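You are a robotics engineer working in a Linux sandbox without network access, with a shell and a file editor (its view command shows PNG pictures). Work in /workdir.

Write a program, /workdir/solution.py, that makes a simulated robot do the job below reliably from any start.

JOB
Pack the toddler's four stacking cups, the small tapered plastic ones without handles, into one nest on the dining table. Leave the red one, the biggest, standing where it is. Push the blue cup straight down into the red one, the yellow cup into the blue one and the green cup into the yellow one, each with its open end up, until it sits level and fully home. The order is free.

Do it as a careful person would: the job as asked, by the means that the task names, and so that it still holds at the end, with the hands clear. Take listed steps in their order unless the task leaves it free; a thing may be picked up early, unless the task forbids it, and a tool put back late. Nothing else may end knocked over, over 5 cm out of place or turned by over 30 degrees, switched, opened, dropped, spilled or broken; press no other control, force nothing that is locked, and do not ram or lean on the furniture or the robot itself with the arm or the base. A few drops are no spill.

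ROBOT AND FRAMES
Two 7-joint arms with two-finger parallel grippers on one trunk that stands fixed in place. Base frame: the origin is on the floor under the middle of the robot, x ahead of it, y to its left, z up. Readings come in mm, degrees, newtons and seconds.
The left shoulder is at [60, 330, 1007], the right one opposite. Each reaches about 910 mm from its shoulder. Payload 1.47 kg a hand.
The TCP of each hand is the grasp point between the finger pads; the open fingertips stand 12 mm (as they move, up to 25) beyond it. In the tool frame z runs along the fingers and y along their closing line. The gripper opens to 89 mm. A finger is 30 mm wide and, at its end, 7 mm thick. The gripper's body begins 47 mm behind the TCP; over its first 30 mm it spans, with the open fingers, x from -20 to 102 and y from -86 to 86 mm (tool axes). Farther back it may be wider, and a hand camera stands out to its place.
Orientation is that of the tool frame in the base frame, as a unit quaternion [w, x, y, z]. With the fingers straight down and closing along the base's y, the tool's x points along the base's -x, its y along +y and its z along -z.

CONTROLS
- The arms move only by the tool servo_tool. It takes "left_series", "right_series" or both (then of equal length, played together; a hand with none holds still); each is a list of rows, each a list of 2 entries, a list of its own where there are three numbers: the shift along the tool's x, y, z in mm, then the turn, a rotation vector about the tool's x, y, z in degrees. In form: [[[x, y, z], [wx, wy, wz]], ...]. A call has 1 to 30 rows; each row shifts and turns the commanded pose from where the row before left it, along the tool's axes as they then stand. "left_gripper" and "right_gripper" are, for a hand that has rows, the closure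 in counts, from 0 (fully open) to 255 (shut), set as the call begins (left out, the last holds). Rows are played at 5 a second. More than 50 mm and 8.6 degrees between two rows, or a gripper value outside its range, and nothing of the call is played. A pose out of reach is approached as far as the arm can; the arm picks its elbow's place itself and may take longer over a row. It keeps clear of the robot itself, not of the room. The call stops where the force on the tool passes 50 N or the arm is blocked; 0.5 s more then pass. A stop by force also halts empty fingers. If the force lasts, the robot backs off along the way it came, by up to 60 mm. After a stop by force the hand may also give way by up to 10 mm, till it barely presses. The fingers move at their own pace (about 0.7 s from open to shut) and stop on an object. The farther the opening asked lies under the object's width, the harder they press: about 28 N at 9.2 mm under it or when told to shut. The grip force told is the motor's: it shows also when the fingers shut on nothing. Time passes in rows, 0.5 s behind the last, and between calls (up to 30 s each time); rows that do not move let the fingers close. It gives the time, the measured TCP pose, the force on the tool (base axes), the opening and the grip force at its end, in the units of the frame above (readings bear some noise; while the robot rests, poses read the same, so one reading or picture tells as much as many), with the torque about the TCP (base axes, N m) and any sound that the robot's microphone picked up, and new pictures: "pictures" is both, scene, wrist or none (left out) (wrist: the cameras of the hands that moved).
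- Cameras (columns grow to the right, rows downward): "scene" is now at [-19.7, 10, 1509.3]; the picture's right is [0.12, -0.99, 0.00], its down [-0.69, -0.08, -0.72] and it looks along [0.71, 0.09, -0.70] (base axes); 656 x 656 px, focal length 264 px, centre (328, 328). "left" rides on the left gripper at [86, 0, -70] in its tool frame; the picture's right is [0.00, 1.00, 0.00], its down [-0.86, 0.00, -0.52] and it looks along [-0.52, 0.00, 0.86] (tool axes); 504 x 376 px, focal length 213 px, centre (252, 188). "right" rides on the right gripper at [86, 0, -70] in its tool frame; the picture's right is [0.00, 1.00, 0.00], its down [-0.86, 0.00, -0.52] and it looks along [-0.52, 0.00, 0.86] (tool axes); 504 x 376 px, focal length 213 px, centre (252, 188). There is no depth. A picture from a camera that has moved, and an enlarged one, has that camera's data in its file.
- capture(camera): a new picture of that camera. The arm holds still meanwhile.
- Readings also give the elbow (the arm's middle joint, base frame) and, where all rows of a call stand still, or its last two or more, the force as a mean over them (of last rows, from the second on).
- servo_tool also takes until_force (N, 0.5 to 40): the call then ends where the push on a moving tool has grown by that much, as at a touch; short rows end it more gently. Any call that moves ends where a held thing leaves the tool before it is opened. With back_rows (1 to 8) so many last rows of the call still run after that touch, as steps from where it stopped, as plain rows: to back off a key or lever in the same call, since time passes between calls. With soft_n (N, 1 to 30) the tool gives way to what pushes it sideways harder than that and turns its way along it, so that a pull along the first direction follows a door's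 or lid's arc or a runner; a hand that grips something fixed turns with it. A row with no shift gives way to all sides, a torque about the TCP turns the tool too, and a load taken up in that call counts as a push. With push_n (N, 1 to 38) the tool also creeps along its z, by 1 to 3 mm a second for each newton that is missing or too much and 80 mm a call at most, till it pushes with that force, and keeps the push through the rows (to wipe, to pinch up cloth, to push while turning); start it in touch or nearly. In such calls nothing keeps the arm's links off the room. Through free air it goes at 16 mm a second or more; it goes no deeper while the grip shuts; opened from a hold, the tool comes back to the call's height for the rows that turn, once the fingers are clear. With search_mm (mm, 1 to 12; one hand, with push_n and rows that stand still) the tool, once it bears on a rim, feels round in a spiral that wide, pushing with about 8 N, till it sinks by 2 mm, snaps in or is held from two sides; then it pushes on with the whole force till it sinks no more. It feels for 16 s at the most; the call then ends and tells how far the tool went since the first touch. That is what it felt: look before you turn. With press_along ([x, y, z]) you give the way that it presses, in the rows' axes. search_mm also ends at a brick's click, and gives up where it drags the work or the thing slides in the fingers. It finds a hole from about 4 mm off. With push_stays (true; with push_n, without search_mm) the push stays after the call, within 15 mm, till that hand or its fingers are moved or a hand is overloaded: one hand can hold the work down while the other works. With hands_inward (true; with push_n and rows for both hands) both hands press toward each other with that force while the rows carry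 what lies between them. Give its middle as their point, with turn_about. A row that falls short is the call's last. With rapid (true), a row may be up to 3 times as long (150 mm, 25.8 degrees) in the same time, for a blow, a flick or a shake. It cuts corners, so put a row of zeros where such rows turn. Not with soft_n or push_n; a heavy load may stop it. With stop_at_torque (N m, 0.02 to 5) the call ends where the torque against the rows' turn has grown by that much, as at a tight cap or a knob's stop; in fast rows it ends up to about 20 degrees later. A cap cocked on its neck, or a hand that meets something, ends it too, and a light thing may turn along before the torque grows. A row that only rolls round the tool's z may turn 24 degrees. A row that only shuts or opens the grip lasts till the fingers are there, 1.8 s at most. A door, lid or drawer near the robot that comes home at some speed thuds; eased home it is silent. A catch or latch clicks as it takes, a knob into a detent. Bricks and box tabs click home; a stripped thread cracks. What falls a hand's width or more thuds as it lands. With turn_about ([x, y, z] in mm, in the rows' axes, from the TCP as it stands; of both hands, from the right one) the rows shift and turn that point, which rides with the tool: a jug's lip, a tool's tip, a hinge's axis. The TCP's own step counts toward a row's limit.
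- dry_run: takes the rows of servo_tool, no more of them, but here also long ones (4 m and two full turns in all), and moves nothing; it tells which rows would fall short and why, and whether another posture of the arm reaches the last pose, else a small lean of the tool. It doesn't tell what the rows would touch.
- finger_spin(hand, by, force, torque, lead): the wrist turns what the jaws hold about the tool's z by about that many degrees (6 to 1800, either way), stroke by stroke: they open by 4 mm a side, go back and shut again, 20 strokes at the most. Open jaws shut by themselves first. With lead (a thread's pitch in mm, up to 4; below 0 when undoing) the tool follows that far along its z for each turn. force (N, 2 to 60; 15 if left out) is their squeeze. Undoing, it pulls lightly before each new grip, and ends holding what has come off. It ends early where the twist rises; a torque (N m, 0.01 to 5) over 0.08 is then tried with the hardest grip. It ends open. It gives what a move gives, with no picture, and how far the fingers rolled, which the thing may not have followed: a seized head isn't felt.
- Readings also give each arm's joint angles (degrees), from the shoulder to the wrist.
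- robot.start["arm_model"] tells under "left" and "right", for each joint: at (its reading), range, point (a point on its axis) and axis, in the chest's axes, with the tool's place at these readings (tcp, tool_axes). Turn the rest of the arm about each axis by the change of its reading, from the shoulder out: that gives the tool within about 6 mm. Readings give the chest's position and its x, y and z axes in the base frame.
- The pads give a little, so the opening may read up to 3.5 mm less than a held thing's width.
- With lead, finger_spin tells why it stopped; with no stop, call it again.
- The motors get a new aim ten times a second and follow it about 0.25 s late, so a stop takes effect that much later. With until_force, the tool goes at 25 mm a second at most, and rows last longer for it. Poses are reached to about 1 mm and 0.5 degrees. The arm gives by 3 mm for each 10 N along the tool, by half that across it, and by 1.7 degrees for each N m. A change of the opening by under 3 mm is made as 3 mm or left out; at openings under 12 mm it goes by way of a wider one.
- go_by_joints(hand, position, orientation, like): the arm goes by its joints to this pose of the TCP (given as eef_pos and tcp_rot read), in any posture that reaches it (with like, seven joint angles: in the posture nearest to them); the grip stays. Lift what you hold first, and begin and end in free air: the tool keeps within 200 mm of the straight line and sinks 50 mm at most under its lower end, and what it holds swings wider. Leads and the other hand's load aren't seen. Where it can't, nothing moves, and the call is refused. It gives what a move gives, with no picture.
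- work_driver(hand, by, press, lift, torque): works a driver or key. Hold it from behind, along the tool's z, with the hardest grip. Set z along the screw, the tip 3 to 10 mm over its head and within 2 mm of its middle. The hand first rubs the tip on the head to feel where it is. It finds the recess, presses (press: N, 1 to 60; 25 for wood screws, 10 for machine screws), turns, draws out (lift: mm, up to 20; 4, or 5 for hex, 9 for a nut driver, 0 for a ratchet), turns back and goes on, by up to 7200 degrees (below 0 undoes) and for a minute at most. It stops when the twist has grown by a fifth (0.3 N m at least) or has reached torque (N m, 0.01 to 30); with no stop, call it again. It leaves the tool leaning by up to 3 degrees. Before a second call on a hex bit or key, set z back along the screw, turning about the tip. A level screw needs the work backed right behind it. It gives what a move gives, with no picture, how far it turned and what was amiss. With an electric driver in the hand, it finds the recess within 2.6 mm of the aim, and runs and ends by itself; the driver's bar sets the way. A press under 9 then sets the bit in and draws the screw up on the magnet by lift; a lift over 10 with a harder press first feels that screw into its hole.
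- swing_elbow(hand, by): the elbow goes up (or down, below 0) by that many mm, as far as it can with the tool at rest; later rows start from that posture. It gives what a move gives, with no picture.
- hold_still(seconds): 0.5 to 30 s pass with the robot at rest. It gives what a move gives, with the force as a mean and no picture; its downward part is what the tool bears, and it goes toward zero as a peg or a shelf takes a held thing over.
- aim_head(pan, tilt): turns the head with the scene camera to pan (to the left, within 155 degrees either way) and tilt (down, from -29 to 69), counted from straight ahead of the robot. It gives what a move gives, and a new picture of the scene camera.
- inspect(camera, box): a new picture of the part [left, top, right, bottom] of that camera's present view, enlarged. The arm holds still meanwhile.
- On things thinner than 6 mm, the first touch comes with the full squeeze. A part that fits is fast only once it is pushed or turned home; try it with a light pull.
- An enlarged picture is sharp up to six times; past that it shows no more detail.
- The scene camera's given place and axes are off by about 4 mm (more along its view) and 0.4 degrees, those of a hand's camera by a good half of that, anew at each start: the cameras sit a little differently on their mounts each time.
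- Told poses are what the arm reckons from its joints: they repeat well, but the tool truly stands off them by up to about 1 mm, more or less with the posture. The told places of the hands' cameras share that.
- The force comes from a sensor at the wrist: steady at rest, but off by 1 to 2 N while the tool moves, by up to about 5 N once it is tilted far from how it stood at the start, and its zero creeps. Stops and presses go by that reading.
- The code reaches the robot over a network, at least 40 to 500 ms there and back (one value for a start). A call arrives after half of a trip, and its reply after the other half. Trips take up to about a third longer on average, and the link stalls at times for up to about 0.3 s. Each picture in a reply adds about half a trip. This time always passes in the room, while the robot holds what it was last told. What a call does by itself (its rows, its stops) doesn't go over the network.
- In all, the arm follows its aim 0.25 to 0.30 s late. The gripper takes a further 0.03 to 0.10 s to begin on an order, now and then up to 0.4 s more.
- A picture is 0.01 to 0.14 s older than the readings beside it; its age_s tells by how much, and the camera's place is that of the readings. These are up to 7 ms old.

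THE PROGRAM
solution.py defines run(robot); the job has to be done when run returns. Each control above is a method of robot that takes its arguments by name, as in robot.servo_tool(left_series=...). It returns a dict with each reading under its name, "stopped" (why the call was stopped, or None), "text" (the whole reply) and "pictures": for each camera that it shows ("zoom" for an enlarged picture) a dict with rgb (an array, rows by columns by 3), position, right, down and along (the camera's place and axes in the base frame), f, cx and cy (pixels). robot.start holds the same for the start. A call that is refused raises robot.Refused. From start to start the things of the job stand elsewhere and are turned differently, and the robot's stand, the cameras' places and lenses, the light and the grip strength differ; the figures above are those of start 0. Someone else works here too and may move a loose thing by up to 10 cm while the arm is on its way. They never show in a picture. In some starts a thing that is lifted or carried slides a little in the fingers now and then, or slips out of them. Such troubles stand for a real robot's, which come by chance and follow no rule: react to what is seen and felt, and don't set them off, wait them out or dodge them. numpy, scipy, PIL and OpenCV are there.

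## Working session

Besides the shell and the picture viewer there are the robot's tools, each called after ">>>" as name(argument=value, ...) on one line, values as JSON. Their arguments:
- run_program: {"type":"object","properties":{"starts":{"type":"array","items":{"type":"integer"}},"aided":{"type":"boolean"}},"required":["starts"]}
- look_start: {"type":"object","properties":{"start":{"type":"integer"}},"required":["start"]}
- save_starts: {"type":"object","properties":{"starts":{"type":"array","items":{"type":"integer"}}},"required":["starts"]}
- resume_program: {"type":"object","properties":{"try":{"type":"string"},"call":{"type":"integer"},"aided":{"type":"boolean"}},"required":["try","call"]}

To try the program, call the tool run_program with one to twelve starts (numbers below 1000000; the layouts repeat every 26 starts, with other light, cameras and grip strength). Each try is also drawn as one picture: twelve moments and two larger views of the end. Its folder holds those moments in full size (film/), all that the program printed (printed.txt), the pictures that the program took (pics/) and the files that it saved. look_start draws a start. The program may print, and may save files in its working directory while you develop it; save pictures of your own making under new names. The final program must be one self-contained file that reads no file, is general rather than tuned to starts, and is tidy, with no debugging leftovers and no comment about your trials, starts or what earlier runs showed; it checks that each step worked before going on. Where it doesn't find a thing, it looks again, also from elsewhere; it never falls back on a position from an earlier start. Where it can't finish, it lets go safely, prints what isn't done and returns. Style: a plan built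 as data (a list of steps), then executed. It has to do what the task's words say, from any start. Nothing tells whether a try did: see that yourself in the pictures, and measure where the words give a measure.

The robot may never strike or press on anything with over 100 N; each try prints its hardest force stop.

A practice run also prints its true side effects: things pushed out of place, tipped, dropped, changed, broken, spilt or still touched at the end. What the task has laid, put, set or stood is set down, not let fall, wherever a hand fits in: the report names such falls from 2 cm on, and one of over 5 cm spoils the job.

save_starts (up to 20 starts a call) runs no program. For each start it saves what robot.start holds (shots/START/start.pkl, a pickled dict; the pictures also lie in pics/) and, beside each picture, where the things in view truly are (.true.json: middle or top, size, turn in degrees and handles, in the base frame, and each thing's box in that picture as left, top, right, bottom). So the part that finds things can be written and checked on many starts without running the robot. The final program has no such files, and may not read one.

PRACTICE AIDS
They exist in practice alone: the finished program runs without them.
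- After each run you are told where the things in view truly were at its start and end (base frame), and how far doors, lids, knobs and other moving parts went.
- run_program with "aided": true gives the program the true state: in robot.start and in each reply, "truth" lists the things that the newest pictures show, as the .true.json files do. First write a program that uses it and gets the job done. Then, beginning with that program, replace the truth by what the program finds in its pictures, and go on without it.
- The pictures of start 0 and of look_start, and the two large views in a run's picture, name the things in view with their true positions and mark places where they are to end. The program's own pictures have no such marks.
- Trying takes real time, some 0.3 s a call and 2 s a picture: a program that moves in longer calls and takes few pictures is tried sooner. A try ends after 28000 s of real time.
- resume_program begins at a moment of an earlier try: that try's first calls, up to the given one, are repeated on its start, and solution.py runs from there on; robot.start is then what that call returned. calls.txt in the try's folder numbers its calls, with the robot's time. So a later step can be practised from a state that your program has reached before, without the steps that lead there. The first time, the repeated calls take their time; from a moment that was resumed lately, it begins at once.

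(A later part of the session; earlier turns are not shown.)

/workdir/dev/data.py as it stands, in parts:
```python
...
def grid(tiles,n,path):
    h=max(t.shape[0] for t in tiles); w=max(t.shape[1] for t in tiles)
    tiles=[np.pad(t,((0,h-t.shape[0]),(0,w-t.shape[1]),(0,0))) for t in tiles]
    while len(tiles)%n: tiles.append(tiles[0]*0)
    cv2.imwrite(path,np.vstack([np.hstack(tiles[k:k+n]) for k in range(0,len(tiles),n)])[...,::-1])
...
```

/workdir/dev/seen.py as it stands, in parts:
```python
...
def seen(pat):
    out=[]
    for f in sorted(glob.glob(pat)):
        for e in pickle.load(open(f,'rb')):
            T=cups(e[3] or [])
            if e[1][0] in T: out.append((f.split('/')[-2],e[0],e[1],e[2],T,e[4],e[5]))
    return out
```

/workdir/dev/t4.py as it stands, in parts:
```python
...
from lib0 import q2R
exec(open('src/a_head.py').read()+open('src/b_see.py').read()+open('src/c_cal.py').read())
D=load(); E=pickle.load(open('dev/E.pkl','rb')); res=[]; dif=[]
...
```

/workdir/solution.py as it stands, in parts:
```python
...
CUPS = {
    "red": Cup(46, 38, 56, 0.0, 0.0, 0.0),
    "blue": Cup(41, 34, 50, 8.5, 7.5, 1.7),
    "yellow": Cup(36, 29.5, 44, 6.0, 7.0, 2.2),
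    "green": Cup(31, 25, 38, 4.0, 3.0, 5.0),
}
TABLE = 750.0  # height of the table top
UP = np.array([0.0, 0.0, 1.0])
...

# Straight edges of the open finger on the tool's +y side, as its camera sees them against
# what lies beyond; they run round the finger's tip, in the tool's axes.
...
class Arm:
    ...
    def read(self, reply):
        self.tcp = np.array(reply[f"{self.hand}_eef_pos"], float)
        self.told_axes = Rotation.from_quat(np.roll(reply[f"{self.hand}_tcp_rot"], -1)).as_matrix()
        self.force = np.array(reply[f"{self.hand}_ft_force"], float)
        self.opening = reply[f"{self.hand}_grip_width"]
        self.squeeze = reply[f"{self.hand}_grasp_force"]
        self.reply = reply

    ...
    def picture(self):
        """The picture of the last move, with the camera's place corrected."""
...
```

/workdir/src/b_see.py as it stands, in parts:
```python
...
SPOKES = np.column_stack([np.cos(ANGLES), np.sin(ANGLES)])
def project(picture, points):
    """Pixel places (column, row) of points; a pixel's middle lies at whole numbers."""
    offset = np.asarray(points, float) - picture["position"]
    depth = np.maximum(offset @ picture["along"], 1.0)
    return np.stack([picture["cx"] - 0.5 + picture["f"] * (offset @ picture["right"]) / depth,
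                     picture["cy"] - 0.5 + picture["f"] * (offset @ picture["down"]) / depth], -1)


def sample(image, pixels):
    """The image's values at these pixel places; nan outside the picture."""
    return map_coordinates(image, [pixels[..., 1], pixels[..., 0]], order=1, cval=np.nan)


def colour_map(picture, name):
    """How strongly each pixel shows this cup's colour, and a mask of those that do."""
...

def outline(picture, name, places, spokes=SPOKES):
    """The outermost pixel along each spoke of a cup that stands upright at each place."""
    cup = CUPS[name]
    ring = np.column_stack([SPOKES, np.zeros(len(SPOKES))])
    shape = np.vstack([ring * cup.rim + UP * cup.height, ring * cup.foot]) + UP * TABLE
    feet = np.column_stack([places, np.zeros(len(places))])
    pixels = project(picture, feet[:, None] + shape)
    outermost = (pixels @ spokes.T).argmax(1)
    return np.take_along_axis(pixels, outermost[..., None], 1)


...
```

```bash
cd /workdir && cat src/d_arm.py src/e_job.py
```

```text
# ---------------------------------------------------------------------------- the arms

SHOULDERS = {"left": np.array([60.0, 330.0, 1007.0]), "right": np.array([60.0, -330.0, 1007.0])}
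PARKS = {"left": [330.0, 450.0, 1080.0], "right": [330.0, -450.0, 1080.0]}
PARK_JOINTS = [-10.0, 5.0, 20.0, 120.0, -5.0, 45.0, 5.0]
OPEN = 88.7  # the gripper's widest opening
TRAVEL = TABLE + 130  # TCP height at which the fingers and a held cup clear the other cups
STILL = [[0.0, 0.0, 0.0], [0.0, 0.0, 0.0]]


class Trouble(Exception):
    """Something didn't go as planned."""


def distance(a, b):
    """The level distance between two points."""
    return float(np.hypot(a[0] - b[0], a[1] - b[1]))


def tool_axes(heading, tilt):
    """Fingers down, leaning by tilt toward the heading, and closing across the heading."""
    return Rotation.from_euler("ZYZ", [heading, 180 - tilt, 180], degrees=True).as_matrix()


def fingertip(opening, x=-15.0):
    """A point between the fingers' ends, in the tool frame; x = -15 is lowest as they lean."""
    return np.array([x, 0.0, np.sqrt(55 ** 2 - (opening / 2 - 8.9) ** 2) - 30])


def hand_points(opening):
    """Points on the outside of the fingers and the gripper's body, in the tool frame."""
    half, end = opening / 2, fingertip(opening)[2]
    sections = [(half + 7, end), (half + 10, end - 20), (half + 26, end - 40), (half + 42, -47)]
    fingers = [(x, side * y, z) for y, z in sections for x in (-17, 17) for side in (1, -1)]
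    return np.array(fingers + [(-20, y, z) for y in range(-80, 81, 40) for z in (-47, -77)])


def in_reach(hand, tcp, axes):
    """Whether the arm's wrist gets to where this pose needs it, with a little to spare."""
    wrist = tcp - 247 * axes[:, 2] - SHOULDERS[hand]
    along = wrist @ axes[:, 2]
    return np.hypot(along, np.linalg.norm(wrist - along * axes[:, 2]) - 76) < 634


class Arm:
    """One arm. It keeps track of its commanded pose (aim, axes) and checks every move."""

    def __init__(self, robot, hand):
        self.robot, self.hand = robot, hand
        self.mount_errors = []
        self.height_error = 0.0
        self.parked = False
        self.read(robot.start)
        self.aim, self.axes = self.tcp, self.told_axes

    def read(self, reply):
        self.tcp = np.array(reply[f"{self.hand}_eef_pos"], float)
        self.told_axes = Rotation.from_quat(np.roll(reply[f"{self.hand}_tcp_rot"], -1)).as_matrix()
        self.force = np.array(reply[f"{self.hand}_ft_force"], float)
        self.opening = reply[f"{self.hand}_grip_width"]
        self.squeeze = reply[f"{self.hand}_grasp_force"]
        self.reply = reply

    def rows_to(self, aim, axes, step):
        turn = Rotation.from_matrix(self.axes.T @ axes).as_rotvec()
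        count = int(max(1, np.ceil(np.linalg.norm(aim - self.aim) / step),
                        np.ceil(np.degrees(np.linalg.norm(turn)) / 8)))
        shift = self.axes.T @ (aim - self.aim) / count
        return [[Rotation.from_rotvec(-k * turn / count).apply(shift).tolist(),
                 np.degrees(turn / count).tolist()] for k in range(count)]

    def move(self, aim, axes=None, opening=None, step=45, rest=0, give=8, **options):
        """Go straight to a pose and rest there for some rows; True if a touch ended the move."""
        aim, axes = np.array(aim, float), self.axes if axes is None else axes
        if aim[2] + (axes @ fingertip(self.opening))[2] < TABLE - give:
            raise Trouble(f"the {self.hand} hand would meet the table")
        if opening is not None:
            options[f"{self.hand}_gripper"] = int(np.clip(round((OPEN - opening) / 0.349), 0, 255))
        rows = self.rows_to(aim, axes, step) + [STILL] * rest
        self.parked = False
        self.read(self.robot.servo_tool(**{f"{self.hand}_series": rows}, **options))
        stopped = self.reply["stopped"]
        if stopped and "as much as was asked" in stopped:
            self.aim = self.tcp
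            return True
        if stopped or "out of reach" in self.reply["text"] or np.linalg.norm(self.tcp - aim) > give:
            self.aim, self.axes = self.tcp, self.told_axes
            raise Trouble(f"the {self.hand} arm didn't arrive: {stopped or 'it fell short'}")
        self.aim, self.axes = aim, axes
        return False

    def set_fingers(self, opening):
        self.move(self.aim, opening=opening, rest=3)

    def lower(self, height, gently=False):
        """Go straight down to a height or to a touch; True if it touched."""
        step, force = (2, 2) if gently else (10, 4)
        return self.move([*self.aim[:2], height], step=step, until_force=force)

    def rise(self, height=TRAVEL):
        if self.aim[2] < height - 1:
            self.move([*self.aim[:2], height])

    def press(self, push):
        """From a touch, press straight down with this force, yielding sideways, and ease off."""
        start = self.aim
        self.move(start + 2 * UP, rest=2)
        unloaded, load = self.force, np.zeros(3)
        try:
            while load[2] < push - 1:
                if start[2] - self.aim[2] > 45 or start[2] - self.tcp[2] > 15:
                    raise Trouble("the cup gave way under the push")
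                deeper = np.clip((push - load[2]) / 3, 1, 4)
                self.move(self.aim + [*(0.3 * load[:2]), -deeper], rest=1, give=50)
                load = self.force - unloaded
        finally:
            self.move(start + 4 * UP, step=5, give=50)

    def picture(self):
        """The picture of the last move, with the camera's place corrected."""
        picture = dict(self.reply["pictures"][self.hand])
        if self.opening > OPEN - 1 and self.squeeze < 3 and len(self.mount_errors) < 5:
            error = mount_error(picture, self.tcp, self.told_axes)
            self.mount_errors += [] if error is None else [error]
        if self.mount_errors:
            picture["position"] = picture["position"] + self.told_axes @ np.median(self.mount_errors, 0)
        return picture

    def park(self):
        """Go up and back beside the trunk, out of the head camera's view of the table."""
        if self.parked:
            return
        self.rise()
        aim, axes = np.array(PARKS[self.hand]), tool_axes(0, 20)
        if self.tcp[2] < TRAVEL + 60:
            self.move((self.aim + aim) / 2, give=20)
        self.read(self.robot.go_by_joints(
            hand=self.hand, position=aim.tolist(), like=PARK_JOINTS,
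            orientation=np.roll(Rotation.from_matrix(axes).as_quat(), 1).tolist()))
        if self.reply["stopped"] or np.linalg.norm(self.tcp - aim) > 8:
            self.aim, self.axes = self.tcp, self.told_axes
            raise Trouble(f"the {self.hand} arm didn't get out of the way")
        self.aim, self.axes, self.parked = aim, axes, True


# ---------------------------------------------------------------------------- the job

FIELD = ((400, -400), (1050, 550))  # the part of the table where cups may stand
HEAD_VIEWS = [(5, 45), (20, 38), (-12, 52)]  # pan, tilt
LOOKOUTS = [("left", (660, 230, 980)), ("right", (660, -70, 980))]
FLOOR = 4.0  # thickness of a cup's floor
FACET = 22.5  # the cups' facets repeat after this turn
PUSH = 36.0

Stance = namedtuple("Stance", "hand tilt headings")


def wrap(turn):
    return (turn + FACET / 2) % FACET - FACET / 2


def rim_height(name):
    return TABLE + CUPS[name].height


def grip_pose(name, place, foot, axes):
    """Where the TCP is when it holds a cup by the rim, with the cup's foot at that height."""
    rim = np.array([*place, foot + CUPS[name].height])
    return rim - axes @ (fingertip(2 * CUPS[name].rim, -4) - 8 * UP)


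class Job:
    """What is known about the cups, and the steps that pack them."""

    def __init__(self, robot):
        self.robot = robot
        self.arms = {hand: Arm(robot, hand) for hand in SHOULDERS}
        self.arm = self.arms["left"]
        self.nests = {name: [name] for name in CUPS}  # each standing cup, with those in it
        self.places = {}  # of the standing cups
        self.gauged_by = {}  # the hand that felt a cup while it was empty
        self.set_heading = {}  # the hand's heading when it last let go of a cup
        self.seats = {}  # for each cup that is home, how far its foot is over the outer one's
        self.held = None
        self.overview = None

    # ---- finding

    def nest_of(self, name):
        return next(outer for outer, names in self.nests.items() if name in names)

    def sight(self, picture, outer, region, least=0.6):
        """Note where the picture shows this nest; False if it doesn't."""
        place, quality = find_cup(picture, self.nests[outer], region)
        if quality < (least if len(self.nests[outer]) == 1 else min(least, 0.4)):
            return False
        self.places[outer] = place
        return True

    def head_picture(self, pan, tilt):
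        whole = self.robot.aim_head(pan=pan, tilt=tilt)["pictures"]["scene"]
        corners = project(whole, [(x, y, TABLE + 25) for x in (450, 1050) for y in (-300, 480)])
        corners = np.clip(corners, 0, whole["rgb"].shape[1::-1])
        box = [int(edge) for edge in (*corners.min(0), *corners.max(0))]
        self.overview = self.robot.inspect(camera="scene", box=box)["pictures"]["zoom"]
        return self.overview

    def views(self):
        """Pictures of the table: from the head, then from each hand."""
        for pan, tilt in HEAD_VIEWS:
            yield self.head_picture(pan, tilt)
        for hand, lookout in LOOKOUTS:
            self.use(hand).move(lookout, tool_axes(0, 35), OPEN, rest=1, pictures="wrist")
            yield self.arm.picture()

    def survey(self):
        """Find every standing cup."""
        for arm in self.arms.values():
            arm.park()
        self.places = {}
        for picture in self.views():
            missing = [outer for outer in self.nests
                       if outer not in self.places and not self.sight(picture, outer, FIELD)]
            if not missing:
                return
        raise Trouble(f"no upright {' or '.join(missing)} cup in sight")

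    def look(self, outer):
        """Find a nest in the hand's last picture, and its neighbours too; how far it moved."""
        picture, before = self.arm.picture(), self.places[outer]
        for other, place in self.places.items():
            if other not in (outer, self.held) and distance(place, before) < 150:
                self.sight(picture, other, (place - 30, place + 30), 0.7)
        if not self.sight(picture, outer, (before - 140, before + 140), 0.25 if self.held else 0.6):
            return None
        return distance(before, self.places[outer])

    # ---- reaching

    def use(self, hand):
        """Make this hand the working one, with the other out of the way."""
        if hand != self.arm.hand:
            self.arm.park()
            self.arm = self.arms[hand]
        return self.arm

    def crowding(self, tcp, axes, opening):
        """How far the hand comes inside a margin round the cups other than the one under it."""
        points = tcp + hand_points(opening) @ axes.T
        return max([0.0] + [
            np.minimum(CUPS[name].rim + 10 - np.hypot(*(points[:, :2] - place).T),
                       rim_height(name) + 12 - points[:, 2]).max()
            for name, place in self.places.items()
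            if name != self.held and distance(place, tcp) > 30])

    def stance(self, sites, opening, tilts=range(10, 67, 2), prefer=None, only=None, swing=0):
        """The best hand and tilt, and a heading for each site (a TCP position); None if none."""
        choices = []
        for hand in [only] if only else SHOULDERS:
            for tilt in tilts:
                best = [self.heading(hand, tilt, np.array(site), opening, swing) for site in sites]
                if None not in best:
                    cost = tilt + sum(cost for cost, _ in best)
                    cost -= 15 * (hand == prefer) + 3 * (hand == self.arm.hand)
                    choices.append((cost, Stance(hand, tilt, [heading for _, heading in best])))
        return min(choices)[1] if choices else None

    def heading(self, hand, tilt, site, opening, swing):
        """The cost and value of the best heading at a site; None if it is out of reach."""
        outward = np.degrees(np.arctan2(*(site - SHOULDERS[hand])[1::-1]))
        choices = []
        for aside in (0, 12, -12, 25, -25, 40, -40):
            if all(in_reach(hand, np.array([*site[:2], z]), tool_axes(outward + aside + turn, tilt))
                   for z in (site[2], TRAVEL) for turn in {-swing, swing}):
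                crowding = self.crowding(site, tool_axes(outward + aside, tilt), opening)
                choices.append((2 * crowding + 0.1 * abs(aside), outward + aside))
            if not choices or min(choices)[0] < 1:
                break
        if choices:
            cost, heading = min(choices)
            return cost + 0.02 * distance(site, SHOULDERS[hand]), heading
        return None

    def approach(self, outer, choose):
        """Hover over a nest, in the stance that choose() gives, till it is seen to stay put."""
        stance, chosen_for = None, None
        for _ in range(8):
            place = self.places[outer]
            if stance is None or distance(place, chosen_for) > 8:
                stance, chosen_for = choose(), place
                if stance is None:
                    raise Trouble(f"the {outer} cup is out of reach")
            arm = self.use(stance.hand)
            close = distance(arm.aim, place) < 40
            if not close:
                arm.rise()
            arm.move([*place, rim_height(outer) + 55 if close else TRAVEL],
                     tool_axes(stance.headings[0], stance.tilt), OPEN, rest=2, pictures="wrist")
            moved = self.look(outer)
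            if moved is None:
                raise Trouble(f"the {outer} cup isn't where it was")
            if close and moved < 3:
                return stance
        raise Trouble(f"the {outer} cup keeps moving")

    # ---- carrying

    def check_hold(self):
        width = 2 * CUPS[self.held].rim
        if self.arm.squeeze < 5 or not width - 8 < self.arm.opening < width + 3:
            name, self.held = self.held, None
            raise Trouble(f"the {name} cup isn't in the fingers")

    def pick(self, name, goal):
        """Lift a cup by its rim, in a stance that also serves at the place goal() gives."""
        width, height = 2 * CUPS[name].rim, rim_height(name)
        opening = min(width + 14, OPEN)
        stance = self.approach(name, lambda: self.stance(
            [(*self.places[name], height), (*goal(), height + 10)], opening))
        arm = self.arm
        grip = grip_pose(name, self.places[name], TABLE, arm.axes)
        arm.move(grip + 30 * UP, opening=opening, rest=1)
        if arm.lower(grip[2]):
            raise Trouble(f"the fingers met something at the {name} cup")
        arm.set_fingers(width - 9)
        self.held = name
        self.check_hold()
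        arm.rise()
        self.check_hold()
        return stance

    def carry(self, aim, axes, **options):
        self.arm.move(aim, axes, **options)
        self.check_hold()

    def let_go(self):
        name, self.held = self.held, None
        self.arm.move(self.arm.aim + 0.5 * UP, opening=2 * CUPS[name].rim + 6.7, rest=3)

    def set_down(self, place, axes):
        """Stand the held cup on the table."""
        name, arm = self.held, self.arm
        grip = grip_pose(name, place, TABLE, axes)
        self.carry([*grip[:2], TRAVEL], axes)
        self.carry(grip + 65 * UP, axes)
        if arm.lower(grip[2] + 8) or not arm.lower(grip[2] - 6, gently=True):
            raise Trouble(f"no bare table under the {name} cup")
        self.let_go()
        self.places[name] = np.array(place)
        arm.rise()

    def free_spot(self):
        """The best bare spot on the table that both hands can work at upright."""
        spots = np.mgrid[610:661:10.0, -80:81:10.0].reshape(2, -1).T
        others = np.array([place for name, place in self.places.items() if name != "blue"])
        room = np.linalg.norm(spots[:, None] - others, axis=2).min(1)
        return spots[(np.minimum(room, 160) - 0.05 * np.abs(spots[:, 1])).argmax()]

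    def bring_near(self, name):
        """Move a cup to where the hands can reach down into it, unless it stands there."""
        if name not in self.nests:
            return
        others = [place for other, place in self.places.items() if other != name]
        place = self.places[name]
        if self.floor_stance(place, 10) and all(
                self.stance([(*place, rim_height(name)), (*other, rim_height(name))], OPEN, range(10, 57, 4))
                for other in others):
            return
        spot = self.free_spot()
        stance = self.pick(name, lambda: spot)
        self.set_down(spot, tool_axes(stance.headings[1], stance.tilt))

    def put_into(self, name, outer):
        """Lower a cup into the next bigger one till the fingers meet that one's rim."""
        if name not in self.nests:
            return
        nest = self.nest_of(outer)
        stance = self.pick(name, lambda: self.places[nest])
        arm, heading = self.arm, stance.headings[1]
        axes = tool_axes(heading, stance.tilt)
        back = np.array([np.cos(np.radians(heading)), np.sin(np.radians(heading))]) * 45
        for _ in range(5):
            self.carry([*(self.places[nest] - back), TRAVEL], axes, rest=2, pictures="wrist")
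            moved = self.look(nest)
            if moved is None:
                raise Trouble(f"the {nest} cup isn't where it was")
            if moved < 3:
                break
        grip = grip_pose(name, self.places[nest], TABLE, axes)
        if not in_reach(arm.hand, np.array([*grip[:2], TRAVEL - 20]), axes):
            raise Trouble(f"the {nest} cup was moved out of reach")
        self.carry([*grip[:2], TRAVEL], axes)
        on_rim = rim_height(nest) - (axes @ fingertip(arm.opening))[2]
        if arm.lower(on_rim + 5):
            raise Trouble(f"the {name} cup didn't go into the {outer} one")
        self.check_hold()
        if not arm.lower(on_rim - 5, gently=True):
            raise Trouble(f"the {outer} cup wasn't there to take the {name} one")
        self.let_go()
        self.nests[nest] += self.nests.pop(name)
        del self.places[name]
        self.set_heading[name] = heading
        arm.rise(rim_height(nest) + 55)

    # ---- seating

    def floor_stance(self, place, most_tilt, prefer=None):
        return self.stance([(*place, TABLE + 30)], 0, range(0, most_tilt + 1, 2), prefer)

    def feel(self, name, lowest, highest):
        """Rest the fingertips on a cup; how far over the table its foot is.

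        They reach down to its floor; in the red cup, which may stand far off, they take its rim.
        """
        nest, cup = self.nest_of(name), CUPS[name]
        prefer = self.gauged_by.get(nest)
        if nest == "red":
            opening, level = 2 * cup.rim - 12, TABLE + cup.height
            stance = self.approach(nest, lambda: self.stance(
                [(*self.places[nest], level + 5)], opening, prefer=prefer))
            point = fingertip(opening)
        else:
            opening, level = 0, TABLE + FLOOR
            stance = self.approach(nest, lambda: self.floor_stance(self.places[nest], 20, prefer))
            point = fingertip(opening, -0.3 * stance.tilt)
        arm = self.arm
        level += arm.height_error - (arm.axes @ fingertip(opening))[2]
        over = self.places[nest] - (arm.axes @ point)[:2]
        arm.move([*over, arm.aim[2]], opening=opening, rest=3)
        if arm.lower(level + highest + 3) or not arm.lower(level + lowest - 4, gently=True):
            raise Trouble(f"the {name} cup wasn't felt where it should be")
        return arm.tcp[2] - level

    def gauge(self, name):
        """Feel an empty cup, to know exactly at what height the hand meets it."""
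        if self.nests.get(name) == [name]:
            error = self.feel(name, -3, 3)
            self.arm.height_error += error
            self.gauged_by[name] = self.arm.hand
            self.arm.rise(rim_height(name) + 55)

    def twist(self, name, turn):
        """Take a cup by what sticks out of the outer one, turn it and set it back."""
        nest, width = self.nest_of(name), 2 * CUPS[name].rim
        stance = self.approach(nest, lambda: self.stance(
            [(*self.places[nest], rim_height(nest) + 12)], OPEN, range(20, 67, 2),
            self.gauged_by.get(nest), swing=17))
        arm, middle = self.arm, stance.headings[0] - turn / 2
        heading = middle + wrap(self.set_heading[name] - middle)
        over_rim = np.array([*self.places[nest], rim_height(nest) + arm.height_error + 0.7])
        before, after = tool_axes(heading, stance.tilt), tool_axes(heading + turn, stance.tilt)
        grip, release = (over_rim - axes @ fingertip(width - 3) for axes in (before, after))
        arm.move(grip + 20 * UP, before, width + 6.7, rest=2)
        if not arm.lower(grip[2], gently=True):
            arm.set_fingers(width - 9)
            if arm.squeeze > 5:
                arm.move(grip + 9 * UP, rest=7)
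                arm.move(release + 9 * UP, after)
                arm.lower(release[2], gently=True)
                self.set_heading[name] = heading + turn
            arm.set_fingers(width + 6.7)
        arm.rise(rim_height(nest) + 55)

    def push_home(self, name, outer):
        """Press a cup home; while it rides on the outer one's facets, turn it first."""
        if name in self.seats:
            return
        cup, nest = CUPS[name], self.nest_of(name)
        base = 0.0 if outer == nest else self.seats[outer]
        twists = np.arange(-FACET / 2, FACET / 2, 0.25)  # away from where the facets match
        expected = cup.seat + cup.ride * (1 - (1 - 2 * np.abs(twists) / FACET) ** 2)
        belief = np.ones(len(twists))
        for _ in range(10):
            seat = self.feel(name, base + cup.seat, base + cup.seat + cup.ride) - base
            print("seat", name, round(seat, 1))
            if seat < cup.seat + cup.slack:
                self.arm.press(PUSH)
                self.arm.rise(rim_height(nest) + 55)
                seat = self.feel(name, base + cup.seat, base + seat) - base
                print("pressed", name, round(seat, 1))
            self.arm.rise(rim_height(nest) + 55)
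            if seat < cup.seat + cup.slack:
                self.seats[name] = seat
                return
            belief *= np.exp(-0.5 * ((expected - min(seat, expected.max())) / 0.8) ** 2) + 1e-3
            turn = -twists[gaussian_filter1d(belief, 6, mode="wrap").argmax()]
            print("turn", turn)
            self.twist(name, turn)
            belief = gaussian_filter1d(np.roll(belief, round(turn / 0.25)), 6, mode="wrap")
        raise Trouble(f"the {name} cup won't go home")

    def recover(self):
        """Put back what the hand holds, open it and raise it."""
        arm = self.arm
        if self.held:
            arm.rise()
            self.set_down(self.places[self.held], arm.axes)
        arm.rise()


Step = namedtuple("Step", "action cups")
PLAN = [
    Step(Job.survey, ()),
    Step(Job.bring_near, ("blue",)),
    Step(Job.gauge, ("blue",)),
    Step(Job.put_into, ("yellow", "blue")),
    Step(Job.push_home, ("yellow", "blue")),
    Step(Job.put_into, ("green", "yellow")),
    Step(Job.push_home, ("green", "yellow")),
    Step(Job.gauge, ("red",)),
    Step(Job.put_into, ("blue", "red")),
    Step(Job.push_home, ("blue", "red")),
    Step(Job.survey, ()),
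]


def run(robot):
    job = Job(robot)
    for _ in range(3):
        try:
            for step in PLAN:
                step.action(job, *step.cups)
            print("The four cups are nested and pressed home.")
            return
        except Trouble as trouble:
            print(f"Trouble: {trouble}.")
            job.recover()
    print("Not done")
```

```bash
cd /workdir && cat dev/build.sh dev/debug.py dev/seen.py dev/data.py dev/s1.py
```

```text
cd /workdir; cat src/*.py > solution.py; if [ "$1" != final ]; then cat dev/debug.py >> solution.py; fi; python3 -m py_compile solution.py


# ======== DEBUG WRAPPER
import sys as _sys, traceback as _tb, time as _time
import pickle as _pk
_LAST={}; _SEEN=[]
class _Proxy:
    def __init__(s, r): s._r=r; s.start=r.start; s.Refused=r.Refused; s.n=0
    def __getattr__(s, k):
        f=getattr(s._r,k)
        def call(**a):
            s.n+=1
            st=[x.name for x in _tb.extract_stack()[:-1] if x.name not in('<module>','run','_run_code','_run_module_as_main','move','_run','call','<lambda>','main','<listcomp>')]
            rep=f(**a)
            h=a.get('hand') or ('left' if 'left_series' in a else 'right' if 'right_series' in a else None)
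            o=f"{s.n} {k[:5]} {'.'.join(st[-4:])}"
            if h:
                o+=f" {h[0]} t{rep['time_s']} {rep[h+'_eef_pos']} F{rep[h+'_ft_force']} w{rep[h+'_grip_width']} g{rep[h+'_grasp_force']}"
                if k=='go_by_joints': o+=f" J{rep[h+'_joint angles']}"
                if rep['stopped']: o+=' TOUCH' if 'as much as was asked' in rep['stopped'] else ' STOP '+rep['stopped']
                ex=[x for x in rep['text'].split('\n') if x.strip() and not x.startswith(('left_','right_','time_s','chest','head','right joints allow','left joints allow')) and 'as much as was asked' not in x]
                if ex: o+=' '+str(ex)[:400]
            print(o)
            if rep.get('truth'):
                _LAST['truth']=rep['truth']
                T={{92:'red',82:'blue',72:'yellow',62:'green'}.get(int(round(max(t['size'])))):t for t in rep['truth'] if t['name']=='stacking cup'}
                print('     TRUE',' '.join(f"{str(n)[0]}{[int(v) for v in t['centre']]}y{int(t['yaw'])}"+(f"T{t['tilt']}" if t['tilt'] else '') for n,t in T.items()))
            return rep
        return call
_run=run
_find=find_cup
def find_cup(picture,names,region):
    p,q=_find(picture,names,region); _SEEN.append((picture,list(names),region,_LAST.get('truth'),p,q)); print('     see',names,None if p is None else p.round(1),round(q,2)); return p,q
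_stance=Job.stance
def run(robot):
    try: _run(_Proxy(robot))
    finally: _pk.dump(_SEEN,open('seen.pkl','wb'))
    print('END'+'')
import pickle,glob,sys,numpy as np,cv2
sys.path.insert(0,'/workdir/dev')
from data import grid,cups
def seen(pat):
    out=[]
    for f in sorted(glob.glob(pat)):
        for e in pickle.load(open(f,'rb')):
            T=cups(e[3] or [])
            if e[1][0] in T: out.append((f.split('/')[-2],e[0],e[1],e[2],T,e[4],e[5]))
    return out
import pickle,glob,numpy as np,cv2
def load(pat='runs/030_start*/data.pkl'):
    out={}
    for f in sorted(glob.glob(pat)):
        out[int(f.split('start')[1].split('/')[0])]=pickle.load(open(f,'rb'))
    return dict(sorted(out.items()))
def grid(tiles,n,path):
    h=max(t.shape[0] for t in tiles); w=max(t.shape[1] for t in tiles)
    tiles=[np.pad(t,((0,h-t.shape[0]),(0,w-t.shape[1]),(0,0))) for t in tiles]
    while len(tiles)%n: tiles.append(tiles[0]*0)
    cv2.imwrite(path,np.vstack([np.hstack(tiles[k:k+n]) for k in range(0,len(tiles),n)])[...,::-1])
def cups(tr):
    return {{92:'red',82:'blue',72:'yellow',62:'green'}.get(int(round(max(t['size'])))):t for t in tr if t['name']=='stacking cup'}

import json
def loadpic(path):
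    j=json.load(open(path.replace('.png','.json')))
    p={k:(np.array(v,float) if isinstance(v,list) else v) for k,v in j.items()}
    p['rgb']=cv2.imread(path)[...,::-1].copy(); return p
def run(robot):
    r=_Proxy(robot); job=Job(r)
    job.survey()
    job.pick('yellow',lambda:job.places['blue'])
    arm=job.arm
    p=arm.aim.copy()
    arm.move(p-[120,0,0])
    try:
        for i in range(20): arm.move(arm.aim,rest=1)
        for i in range(40): arm.move(arm.aim+[0,20*(1 if i%8<4 else -1),0])
    except Trouble as e:
        print(e)
        for i in range(3): r.hold_still(seconds=0.5)
```

```bash
cd /workdir && ls runs | tail -20 && ls runs/032_start2 && cut -c1-230 runs/032_start2/printed.txt | head -70
```

```text
030_start11
030_start12
030_start2
030_start3
030_start4
030_start5
030_start6
030_start7
030_start8
031_start0
032_start0
032_start1
032_start2
032_start3
033_start2
033_start28
033_start4
033_start5
033_start54
033_start6
calls.txt
film
film.png
pics
printed.txt
seen.pkl
solution.py
1 go_by survey.park l t3.1 [330.2, 449.5, 1079.5] F[-0.1, 0.1, -0.1] w88.8 g0.0 J[-29.9, -51.9, -0.9, 144.8, 9.8, 69.9, -32.4]
     TRUE b[652, -106, 775]y171 r[820, -30, 778]y-87 y[874, 214, 772]y144 g[620, 100, 769]y158
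2 go_by survey.park r t6.1 [330.2, -449.8, 1080.1] F[0.1, 0.2, 0.1] w88.8 g0.0 J[-30.5, -51.7, -0.6, 144.5, 10.1, 70.2, -32.7]
     TRUE b[652, -106, 775]y171 r[820, -30, 778]y-87 y[874, 214, 772]y144 g[620, 100, 769]y158
3 aim_h survey.views.head_picture
     TRUE b[652, -106, 775]y171 r[820, -30, 778]y-87 y[874, 214, 772]y144 g[620, 100, 769]y158
4 inspe survey.views.head_picture
     TRUE b[652, -106, 775]y171 r[820, -30, 778]y-87 y[874, 214, 772]y144 g[620, 100, 769]y158
     see ['red'] [817.9 -24.4] 1.0
     see ['blue'] [ 648.  -100.3] 1.0
     see ['yellow'] [875.8 222.1] 1.0
     see ['green'] [617.5 107.7] 1.0
5 servo gauge.feel.approach r t11.7 [647.6, -100.2, 880.5] F[0.1, 0.1, 0.0] w88.8 g0.1
     TRUE b[652, -106, 775]y171 r[820, -30, 778]y-87 y[874, 214, 772]y144 g[620, 100, 769]y158
     see ['blue'] [ 650.3 -106.9] 1.0
6 servo gauge.feel.approach r t13.3 [650.7, -106.7, 854.9] F[-0.1, -0.1, 0.2] w88.8 g0.1
     TRUE b[629, -23, 775]y172 r[820, -30, 778]y-87 y[874, 214, 772]y144 g[620, 100, 769]y158
     see ['blue'] [627.  -24.6] 0.94
7 servo gauge.feel.approach.rise r t14.4 [650.1, -107.4, 879.5] F[0.0, -0.2, -0.3] w88.8 g0.1
     TRUE b[629, -23, 775]y172 r[820, -30, 778]y-87 y[874, 214, 772]y144 g[620, 100, 769]y158
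8 servo gauge.feel.approach r t15.9 [627.0, -25.0, 879.9] F[-0.2, -0.1, -0.1] w88.8 g0.0
     TRUE b[629, -23, 775]y172 r[820, -30, 778]y-87 y[874, 214, 772]y144 g[620, 100, 769]y158
     see ['green'] [617.3  97.5] 0.92
     see ['blue'] [627.1 -23.7] 1.0
9 servo gauge.feel.approach r t17.4 [626.8, -23.9, 854.8] F[-0.2, -0.1, 0.0] w88.8 g0.1
     TRUE b[629, -23, 775]y172 r[820, -30, 778]y-87 y[874, 214, 772]y144 g[620, 100, 769]y158
     see ['green'] [617.7  97.1] 0.96
     see ['blue'] [627.6 -23.9] 1.0
10 servo gauge.feel r t19.8 [626.8, -23.7, 855.1] F[-0.2, 0.0, 0.1] w0.0 g19.1
     TRUE b[629, -23, 775]y172 r[820, -30, 778]y-87 y[874, 214, 772]y144 g[620, 100, 769]y158
11 servo gauge.feel.lower r t23.3 [627.2, -23.7, 784.5] F[-0.6, 0.2, 0.1] w0.0 g18.7
     TRUE b[629, -23, 775]y172 r[820, -30, 778]y-87 y[874, 214, 772]y144 g[620, 100, 769]y158
12 servo gauge.feel.lower r t25.2 [627.5, -23.4, 776.8] F[-0.1, -0.2, 0.4] w0.0 g22.1 TOUCH
     TRUE b[629, -23, 775]y172 r[820, -30, 778]y-87 y[874, 214, 772]y144 g[620, 100, 769]y158
13 servo gauge.rise r t26.3 [627.1, -23.9, 855.1] F[-0.1, 0.1, -0.6] w0.0 g18.4
     TRUE b[629, -23, 775]y172 r[820, -30, 778]y-87 y[874, 214, 772]y144 g[620, 100, 769]y158
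14 servo approach.use.park.rise r t27.4 [627.6, -24.0, 879.6] F[0.0, -0.1, -0.1] w0.0 g18.6
     TRUE b[629, -23, 775]y172 r[820, -30, 778]y-87 y[874, 214, 772]y144 g[620, 100, 769]y158
15 servo pick.approach.use.park r t29.6 [478.2, -237.6, 980.2] F[0.2, 0.1, 0.0] w0.0 g19.3
     TRUE b[629, -23, 775]y172 r[820, -30, 778]y-87 y[874, 214, 772]y144 g[620, 100, 769]y158
16 go_by pick.approach.use.park r t31.5 [329.8, -450.4, 1080.1] F[0.0, 0.0, -0.2] w0.0 g19.4 J[-30.8, -51.7, -0.7, 144.5, 10.4, 70.3, -33.1]
     TRUE b[629, -23, 775]y172 r[820, -30, 778]y-87 y[874, 214, 772]y144 g[620, 100, 769]y158
17 servo put_into.pick.approach l t35.4 [876.4, 222.8, 880.7] F[0.1, 0.0, 0.3] w88.8 g0.1
     TRUE b[629, -23, 775]y172 r[820, -30, 778]y-87 y[874, 214, 772]y144 g[620, 100, 769]y158
     see ['yellow'] [874.1 213.3] 1.0
18 servo put_into.pick.approach l t36.9 [874.6, 214.1, 849.4] F[-0.3, -0.1, 0.4] w88.8 g0.0
     TRUE b[629, -23, 775]y172 r[820, -30, 778]y-87 y[874, 214, 772]y144 g[620, 100, 769]y158
     see ['yellow'] [873.8 213.3] 1.0
19 servo put_into.pick l t38.2 [872.4, 214.5, 834.8] F[0.0, -0.1, 0.1] w86.0 g0.0
     TRUE b[629, -23, 775]y172 r[820, -30, 778]y-87 y[874, 214, 772]y144 g[620, 100, 769]y158
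20 servo put_into.pick.lower l t40.3 [872.5, 214.3, 804.6] F[0.1, 0.1, 0.3] w86.0 g0.1
     TRUE b[629, -23, 775]y172 r[820, -30, 778]y-87 y[874, 214, 772]y144 g[620, 100, 769]y158
21 servo put_into.pick.set_fingers l t42.0 [872.5, 214.6, 804.7] F[0.0, 0.0, 0.3] w68.0 g18.6
     TRUE b[629, -23, 775]y172 r[820, -30, 778]y-87 y[874, 215, 772]y146 g[620, 100, 769]y158
22 servo put_into.pick.rise l t43.1 [872.3, 215.0, 880.2] F[0.0, 0.0, -0.3] w66.4 g15.2
     TRUE b[629, -23, 775]y172 r[820, -30, 778]y-87 y[874, 216, 847]y149T3 g[620, 100, 769]y158
23 servo put_into.carry l t45.8 [590.3, 1.2, 879.5] F[-0.1, 0.4, 0.0] w66.4 g14.9
     TRUE b[629, -23, 775]y172 r[820, -30, 778]y-87 y[593, 1, 848]y125T6 g[620, 100, 769]y158
     see ['green'] [619.7  98.8] 0.48
     see ['blue'] [628.6 -23. ] 0.65
24 servo put_into.carry l t46.8 [627.6, -21.9, 879.4] F[-0.2, -0.1, -0.2] w66.4 g15.3
     TRUE b[629, -23, 775]y172 r[820, -30, 778]y-87 y[631, -22, 848]y125T6 g[620, 100, 769]y158
25 servo put_into.lower l t49.2 [628.6, -21.6, 848.9] F[-0.5, 0.1, 0.4] w66.4 g14.6 TOUCH
     TRUE b[629, -23, 775]y172 r[820, -30, 778]y-87 y[632, -21, 818]y125T8 g[620, 100, 769]y158
Trouble: the yellow cup didn't go into the blue one.
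26 servo recover.rise l t50.2 [627.8, -21.5, 880.0] F[-0.1, -0.1, 0.0] w66.4 g15.5
     TRUE b[629, -23, 775]y172 r[820, -30, 778]y-87 y[631, -21, 849]y125T8 g[620, 100, 769]y158
27 servo recover.set_down.carry l t52.8 [870.8, 214.1, 880.5] F[0.1, 0.2, 0.1] w61.6 g0.1 STOP stopped in row 8 (left hand): the held thing left the tool; the commanded pose is now the measured one ['stopped in row 8 (left hand): 
     TRUE b[629, -23, 775]y172 r[820, -30, 778]y-87 y[736, 243, 772]y33T180 g[620, 100, 769]y158
Traceback (most recent call last):
```

```bash
cd /workdir && cat > dev/t5.py <<'EOF'
import sys; sys.path.insert(0,'dev')
from seen import *
S=[s for s in seen('runs/03[12]_start*/seen.pkl') if len(s[2])==4]
print(len(S))
tiles=[]
for run,pic,names,region,T,p,q in S:
    print(run,names,pic['rgb'].shape,None if p is None else p.round(1),round(q,2),T['red']['centre'],T['blue']['centre'])
    tiles.append(cv2.resize(pic['rgb'],(504,376)))
grid(tiles[:9],3,'dev/v.png')
EOF
python3 dev/t5.py
```

```text
14
032_start0 ['red', 'blue', 'yellow', 'green'] (376, 504, 3) [783.5 -85.9] 0.56 [784.0, -85.0, 778.0] [784.0, -86.0, 788.0]
032_start0 ['red', 'blue', 'yellow', 'green'] (376, 504, 3) [783.8 -86.1] 0.58 [784.0, -85.0, 778.0] [784.0, -85.0, 788.0]
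032_start0 ['red', 'blue', 'yellow', 'green'] (376, 504, 3) [784.1 -86.8] 0.85 [785.0, -86.0, 778.0] [785.0, -86.0, 783.0]
032_start0 ['red', 'blue', 'yellow', 'green'] (656, 656, 3) [790.3 -89.8] 0.75 [786.0, -90.0, 778.0] [786.0, -90.0, 783.0]
032_start0 ['red', 'blue', 'yellow', 'green'] (376, 504, 3) [785.7 -91.4] 0.88 [786.0, -90.0, 778.0] [786.0, -90.0, 783.0]
032_start0 ['red', 'blue', 'yellow', 'green'] (376, 504, 3) [786.1 -90.9] 0.85 [786.0, -90.0, 778.0] [786.0, -90.0, 783.0]
032_start0 ['red', 'blue', 'yellow', 'green'] (656, 656, 3) [791.2 -87.5] 0.69 [787.0, -88.0, 778.0] [787.0, -88.0, 783.0]
032_start0 ['red', 'blue', 'yellow', 'green'] (376, 504, 3) [786.4 -88.7] 0.88 [787.0, -88.0, 778.0] [787.0, -88.0, 783.0]
032_start0 ['red', 'blue', 'yellow', 'green'] (376, 504, 3) [786.7 -88.7] 0.92 [787.0, -88.0, 778.0] [787.0, -88.0, 783.0]
032_start1 ['red', 'blue', 'yellow', 'green'] (376, 504, 3) [784.   71.2] 0.38 [784.0, 71.0, 778.0] [784.0, 71.0, 791.0]
032_start1 ['red', 'blue', 'yellow', 'green'] (656, 656, 3) [793.7  69. ] 0.46 [784.0, 71.0, 778.0] [784.0, 71.0, 791.0]
032_start1 ['red', 'blue', 'yellow', 'green'] (376, 504, 3) [784.2  71.1] 0.35 [784.0, 71.0, 778.0] [784.0, 71.0, 791.0]
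032_start1 ['red', 'blue', 'yellow', 'green'] (656, 656, 3) [793.9  69.2] 0.48 [784.0, 71.0, 778.0] [784.0, 71.0, 791.0]
032_start1 ['red', 'blue', 'yellow', 'green'] (376, 504, 3) None 0.0 [784.0, 71.0, 778.0] [784.0, 71.0, 791.0]
```

View /workdir/dev/v.png

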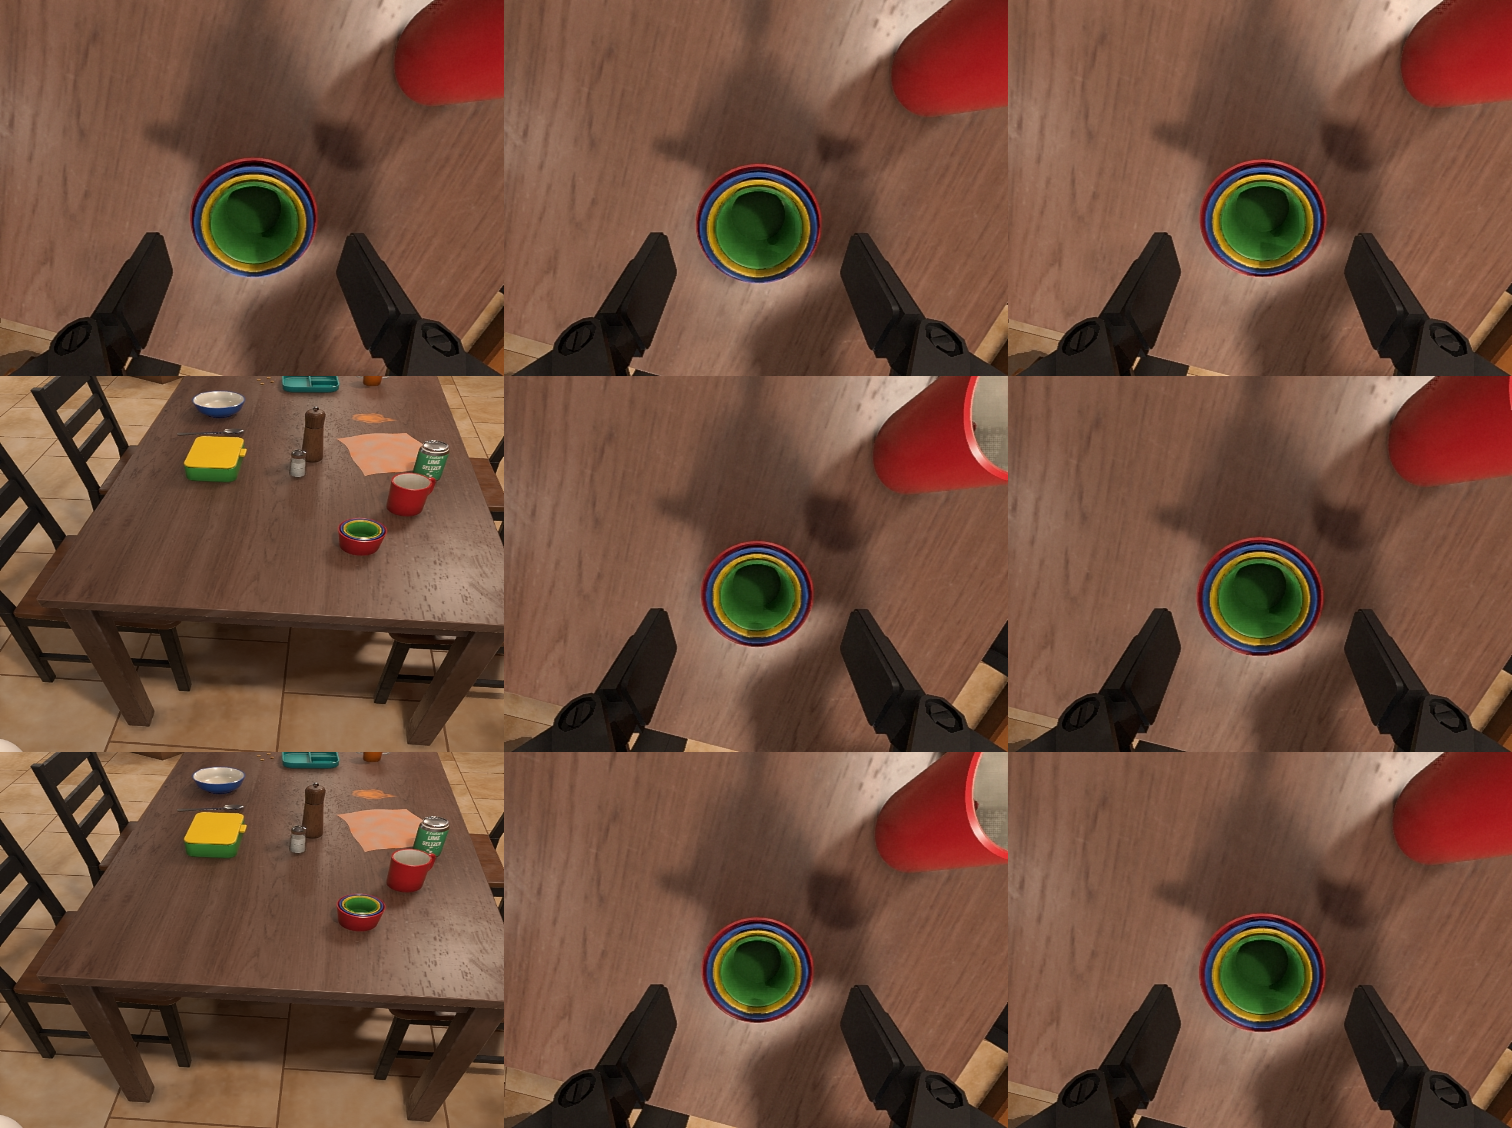

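```bash
cd /workdir && python3 - <<'EOF'
import re
s=open('src/b_see.py').read()
old=s[s.index('def outline('):s.index('# Straight edges of the open finger')]
new='''def outline(picture, rings, places, spokes=SPOKES):
    """The outermost pixel along each spoke of level rings (radius, height) over each place."""
    circle = np.column_stack([SPOKES, np.zeros(len(SPOKES))])
    shape = np.vstack([circle * radius + UP * (TABLE + height) for radius, height in rings])
    feet = np.column_stack([places, np.zeros(len(places))])
    pixels = project(picture, feet[:, None] + shape)
    outermost = (pixels @ spokes.T).argmax(1)
    return np.take_along_axis(pixels, outermost[..., None], 1)


def rough_place(picture, rings, mask, region):
    """The place in the region (two corners) where the rings' outline fits the mask best."""
    radius, height = rings[0]
    places = np.mgrid[region[0][0]:region[1][0]:4.0, region[0][1]:region[1][1]:4.0].reshape(2, -1).T
    middles = np.column_stack([places, np.full(len(places), TABLE + 0.7 * height)])
    scale = picture["f"] / np.maximum((middles - picture["position"]) @ picture["along"], 1.0)
    gaps = cv2.distanceTransform((mask == 0).astype(np.uint8), cv2.DIST_L2, 3)
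    likely = sample(gaps, project(picture, middles)) < radius * scale
    if not likely.any():
        return None
    places, margin, spokes = places[likely], 3.5 * scale[likely, None, None], SPOKES[::2]
    edges = outline(picture, rings, places, spokes)
    contrast = sample(mask, edges - margin * spokes) - sample(mask, edges + margin * spokes)
    return places[np.nan_to_num(contrast).sum(1).argmax()]


def edge_offsets(image, pixels, normals, reach):
    """How far along each normal the image falls most steeply, and how steeply."""
    steps = np.arange(-reach - 1, reach + 1.01, 0.5)
    profiles = sample(image, pixels[:, None] + steps[:, None] * normals[:, None])
    fall = np.nan_to_num(profiles[:, :-2] - profiles[:, 2:])
    peak = fall[:, 1:-1].argmax(1) + 1
    before, top, after = (fall[np.arange(len(fall)), peak + k] for k in (-1, 0, 1))
    shift = np.clip(0.5 * (after - before) / np.maximum(2 * top - before - after, 1e-6), -1, 1)
    return steps[peak + 1] + 0.5 * shift, top


def fit_rings(picture, name, rings, place):
    """The exact place of rings of this colour, and the share of their outline that is seen."""
    strength, mask = colour_map(picture, name)
    scale = picture["f"] / np.linalg.norm([*place, TABLE + rings[0][1]] - picture["position"])
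    swell = 0.0
    for reach in (5 * scale + 1, 3 * scale + 1, 3):
        pixels = outline(picture, rings, place[None])[0]
        pixels += SPOKES * edge_offsets(strength, pixels, SPOKES, reach)[0][:, None]
        inside = np.maximum(sample(mask, pixels - 1.5 * SPOKES), sample(mask, pixels - 3 * SPOKES))
        good = (inside > 0.5) & (sample(mask, pixels + 3 * SPOKES) < 0.5)

        def misfit(guess):
            gap = ((outline(picture, rings, guess[None, :2])[0] - pixels) * SPOKES).sum(1)
            return np.append((gap + guess[2] * scale)[good], guess[2])

        if good.sum() < 10:
            return None, 0.0
        fit = least_squares(misfit, [*place, swell], loss="cauchy", f_scale=0.5, diff_step=1e-4)
        place, swell = fit.x[:2], fit.x[2]
    borne_out = np.abs(fit.fun[:-1]) < max(1.0, scale)
    return place, borne_out.sum() / len(SPOKES) * (abs(swell) < max(2.5, 1 / scale))


def find_cup(picture, names, region):
    """Where the upright cup names[0], which holds the other names, stands in the region.

    Gives its place and the share of its outline that the picture bears out. Where the
    second cup's rim hides that outline, this rim serves instead.
    """
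    outer = CUPS[names[0]]
    shapes = [[(outer.rim, outer.height), (outer.foot, 0)]]
    if len(names) > 1:
        inner = CUPS[names[1]]
        shapes.append([(inner.rim, inner.height + inner.seat + inner.ride / 2)])
    whole = np.max([colour_map(picture, name)[1] for name in names], 0)
    whole = cv2.morphologyEx(whole, cv2.MORPH_CLOSE, np.ones((5, 5)))
    place = rough_place(picture, shapes[0], whole, region)
    best = None, 0.0
    for name, rings in zip(names, shapes):
        if place is not None and best[1] < 0.5:
            best = max(best, fit_rings(picture, name, rings, place), key=lambda fit: fit[1])
    return best


'''
open('src/b_see.py','w').write(s.replace(old,new))
EOF
sh dev/build.sh final; cat > dev/t6.py <<'EOF'
import sys; sys.path.insert(0,'dev'); sys.path.insert(0,'.')
from seen import *
import solution as S_
from solution import *
S=[s for s in seen('runs/03[12]_start*/seen.pkl') if len(s[2])==4]
tiles=[]
for run,pic,names,region,T,p,q in S:
    p,q=find_cup(pic,names,region)
    i=CUPS['blue']
    p2,q2=fit_rings(pic,'blue',[(41,50+8.5+3.75)],np.array(T['red']['centre'][:2])+2)
    print(run,pic['rgb'].shape,None if p is None else p.round(1),round(q,2),None if p2 is None else p2.round(1),round(q2,2),T['red']['centre'],T['blue']['centre'])
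EOF
python3 dev/t6.py
```

```text
Traceback (most recent call last):
  File "<stdin>", line 3, in <module>
ValueError: substring not found
Traceback (most recent call last):
  File "/workdir/dev/t6.py", line 10, in <module>
    p2,q2=fit_rings(pic,'blue',[(41,50+8.5+3.75)],np.array(T['red']['centre'][:2])+2)
          ^^^^^^^^^
NameError: name 'fit_rings' is not defined
```

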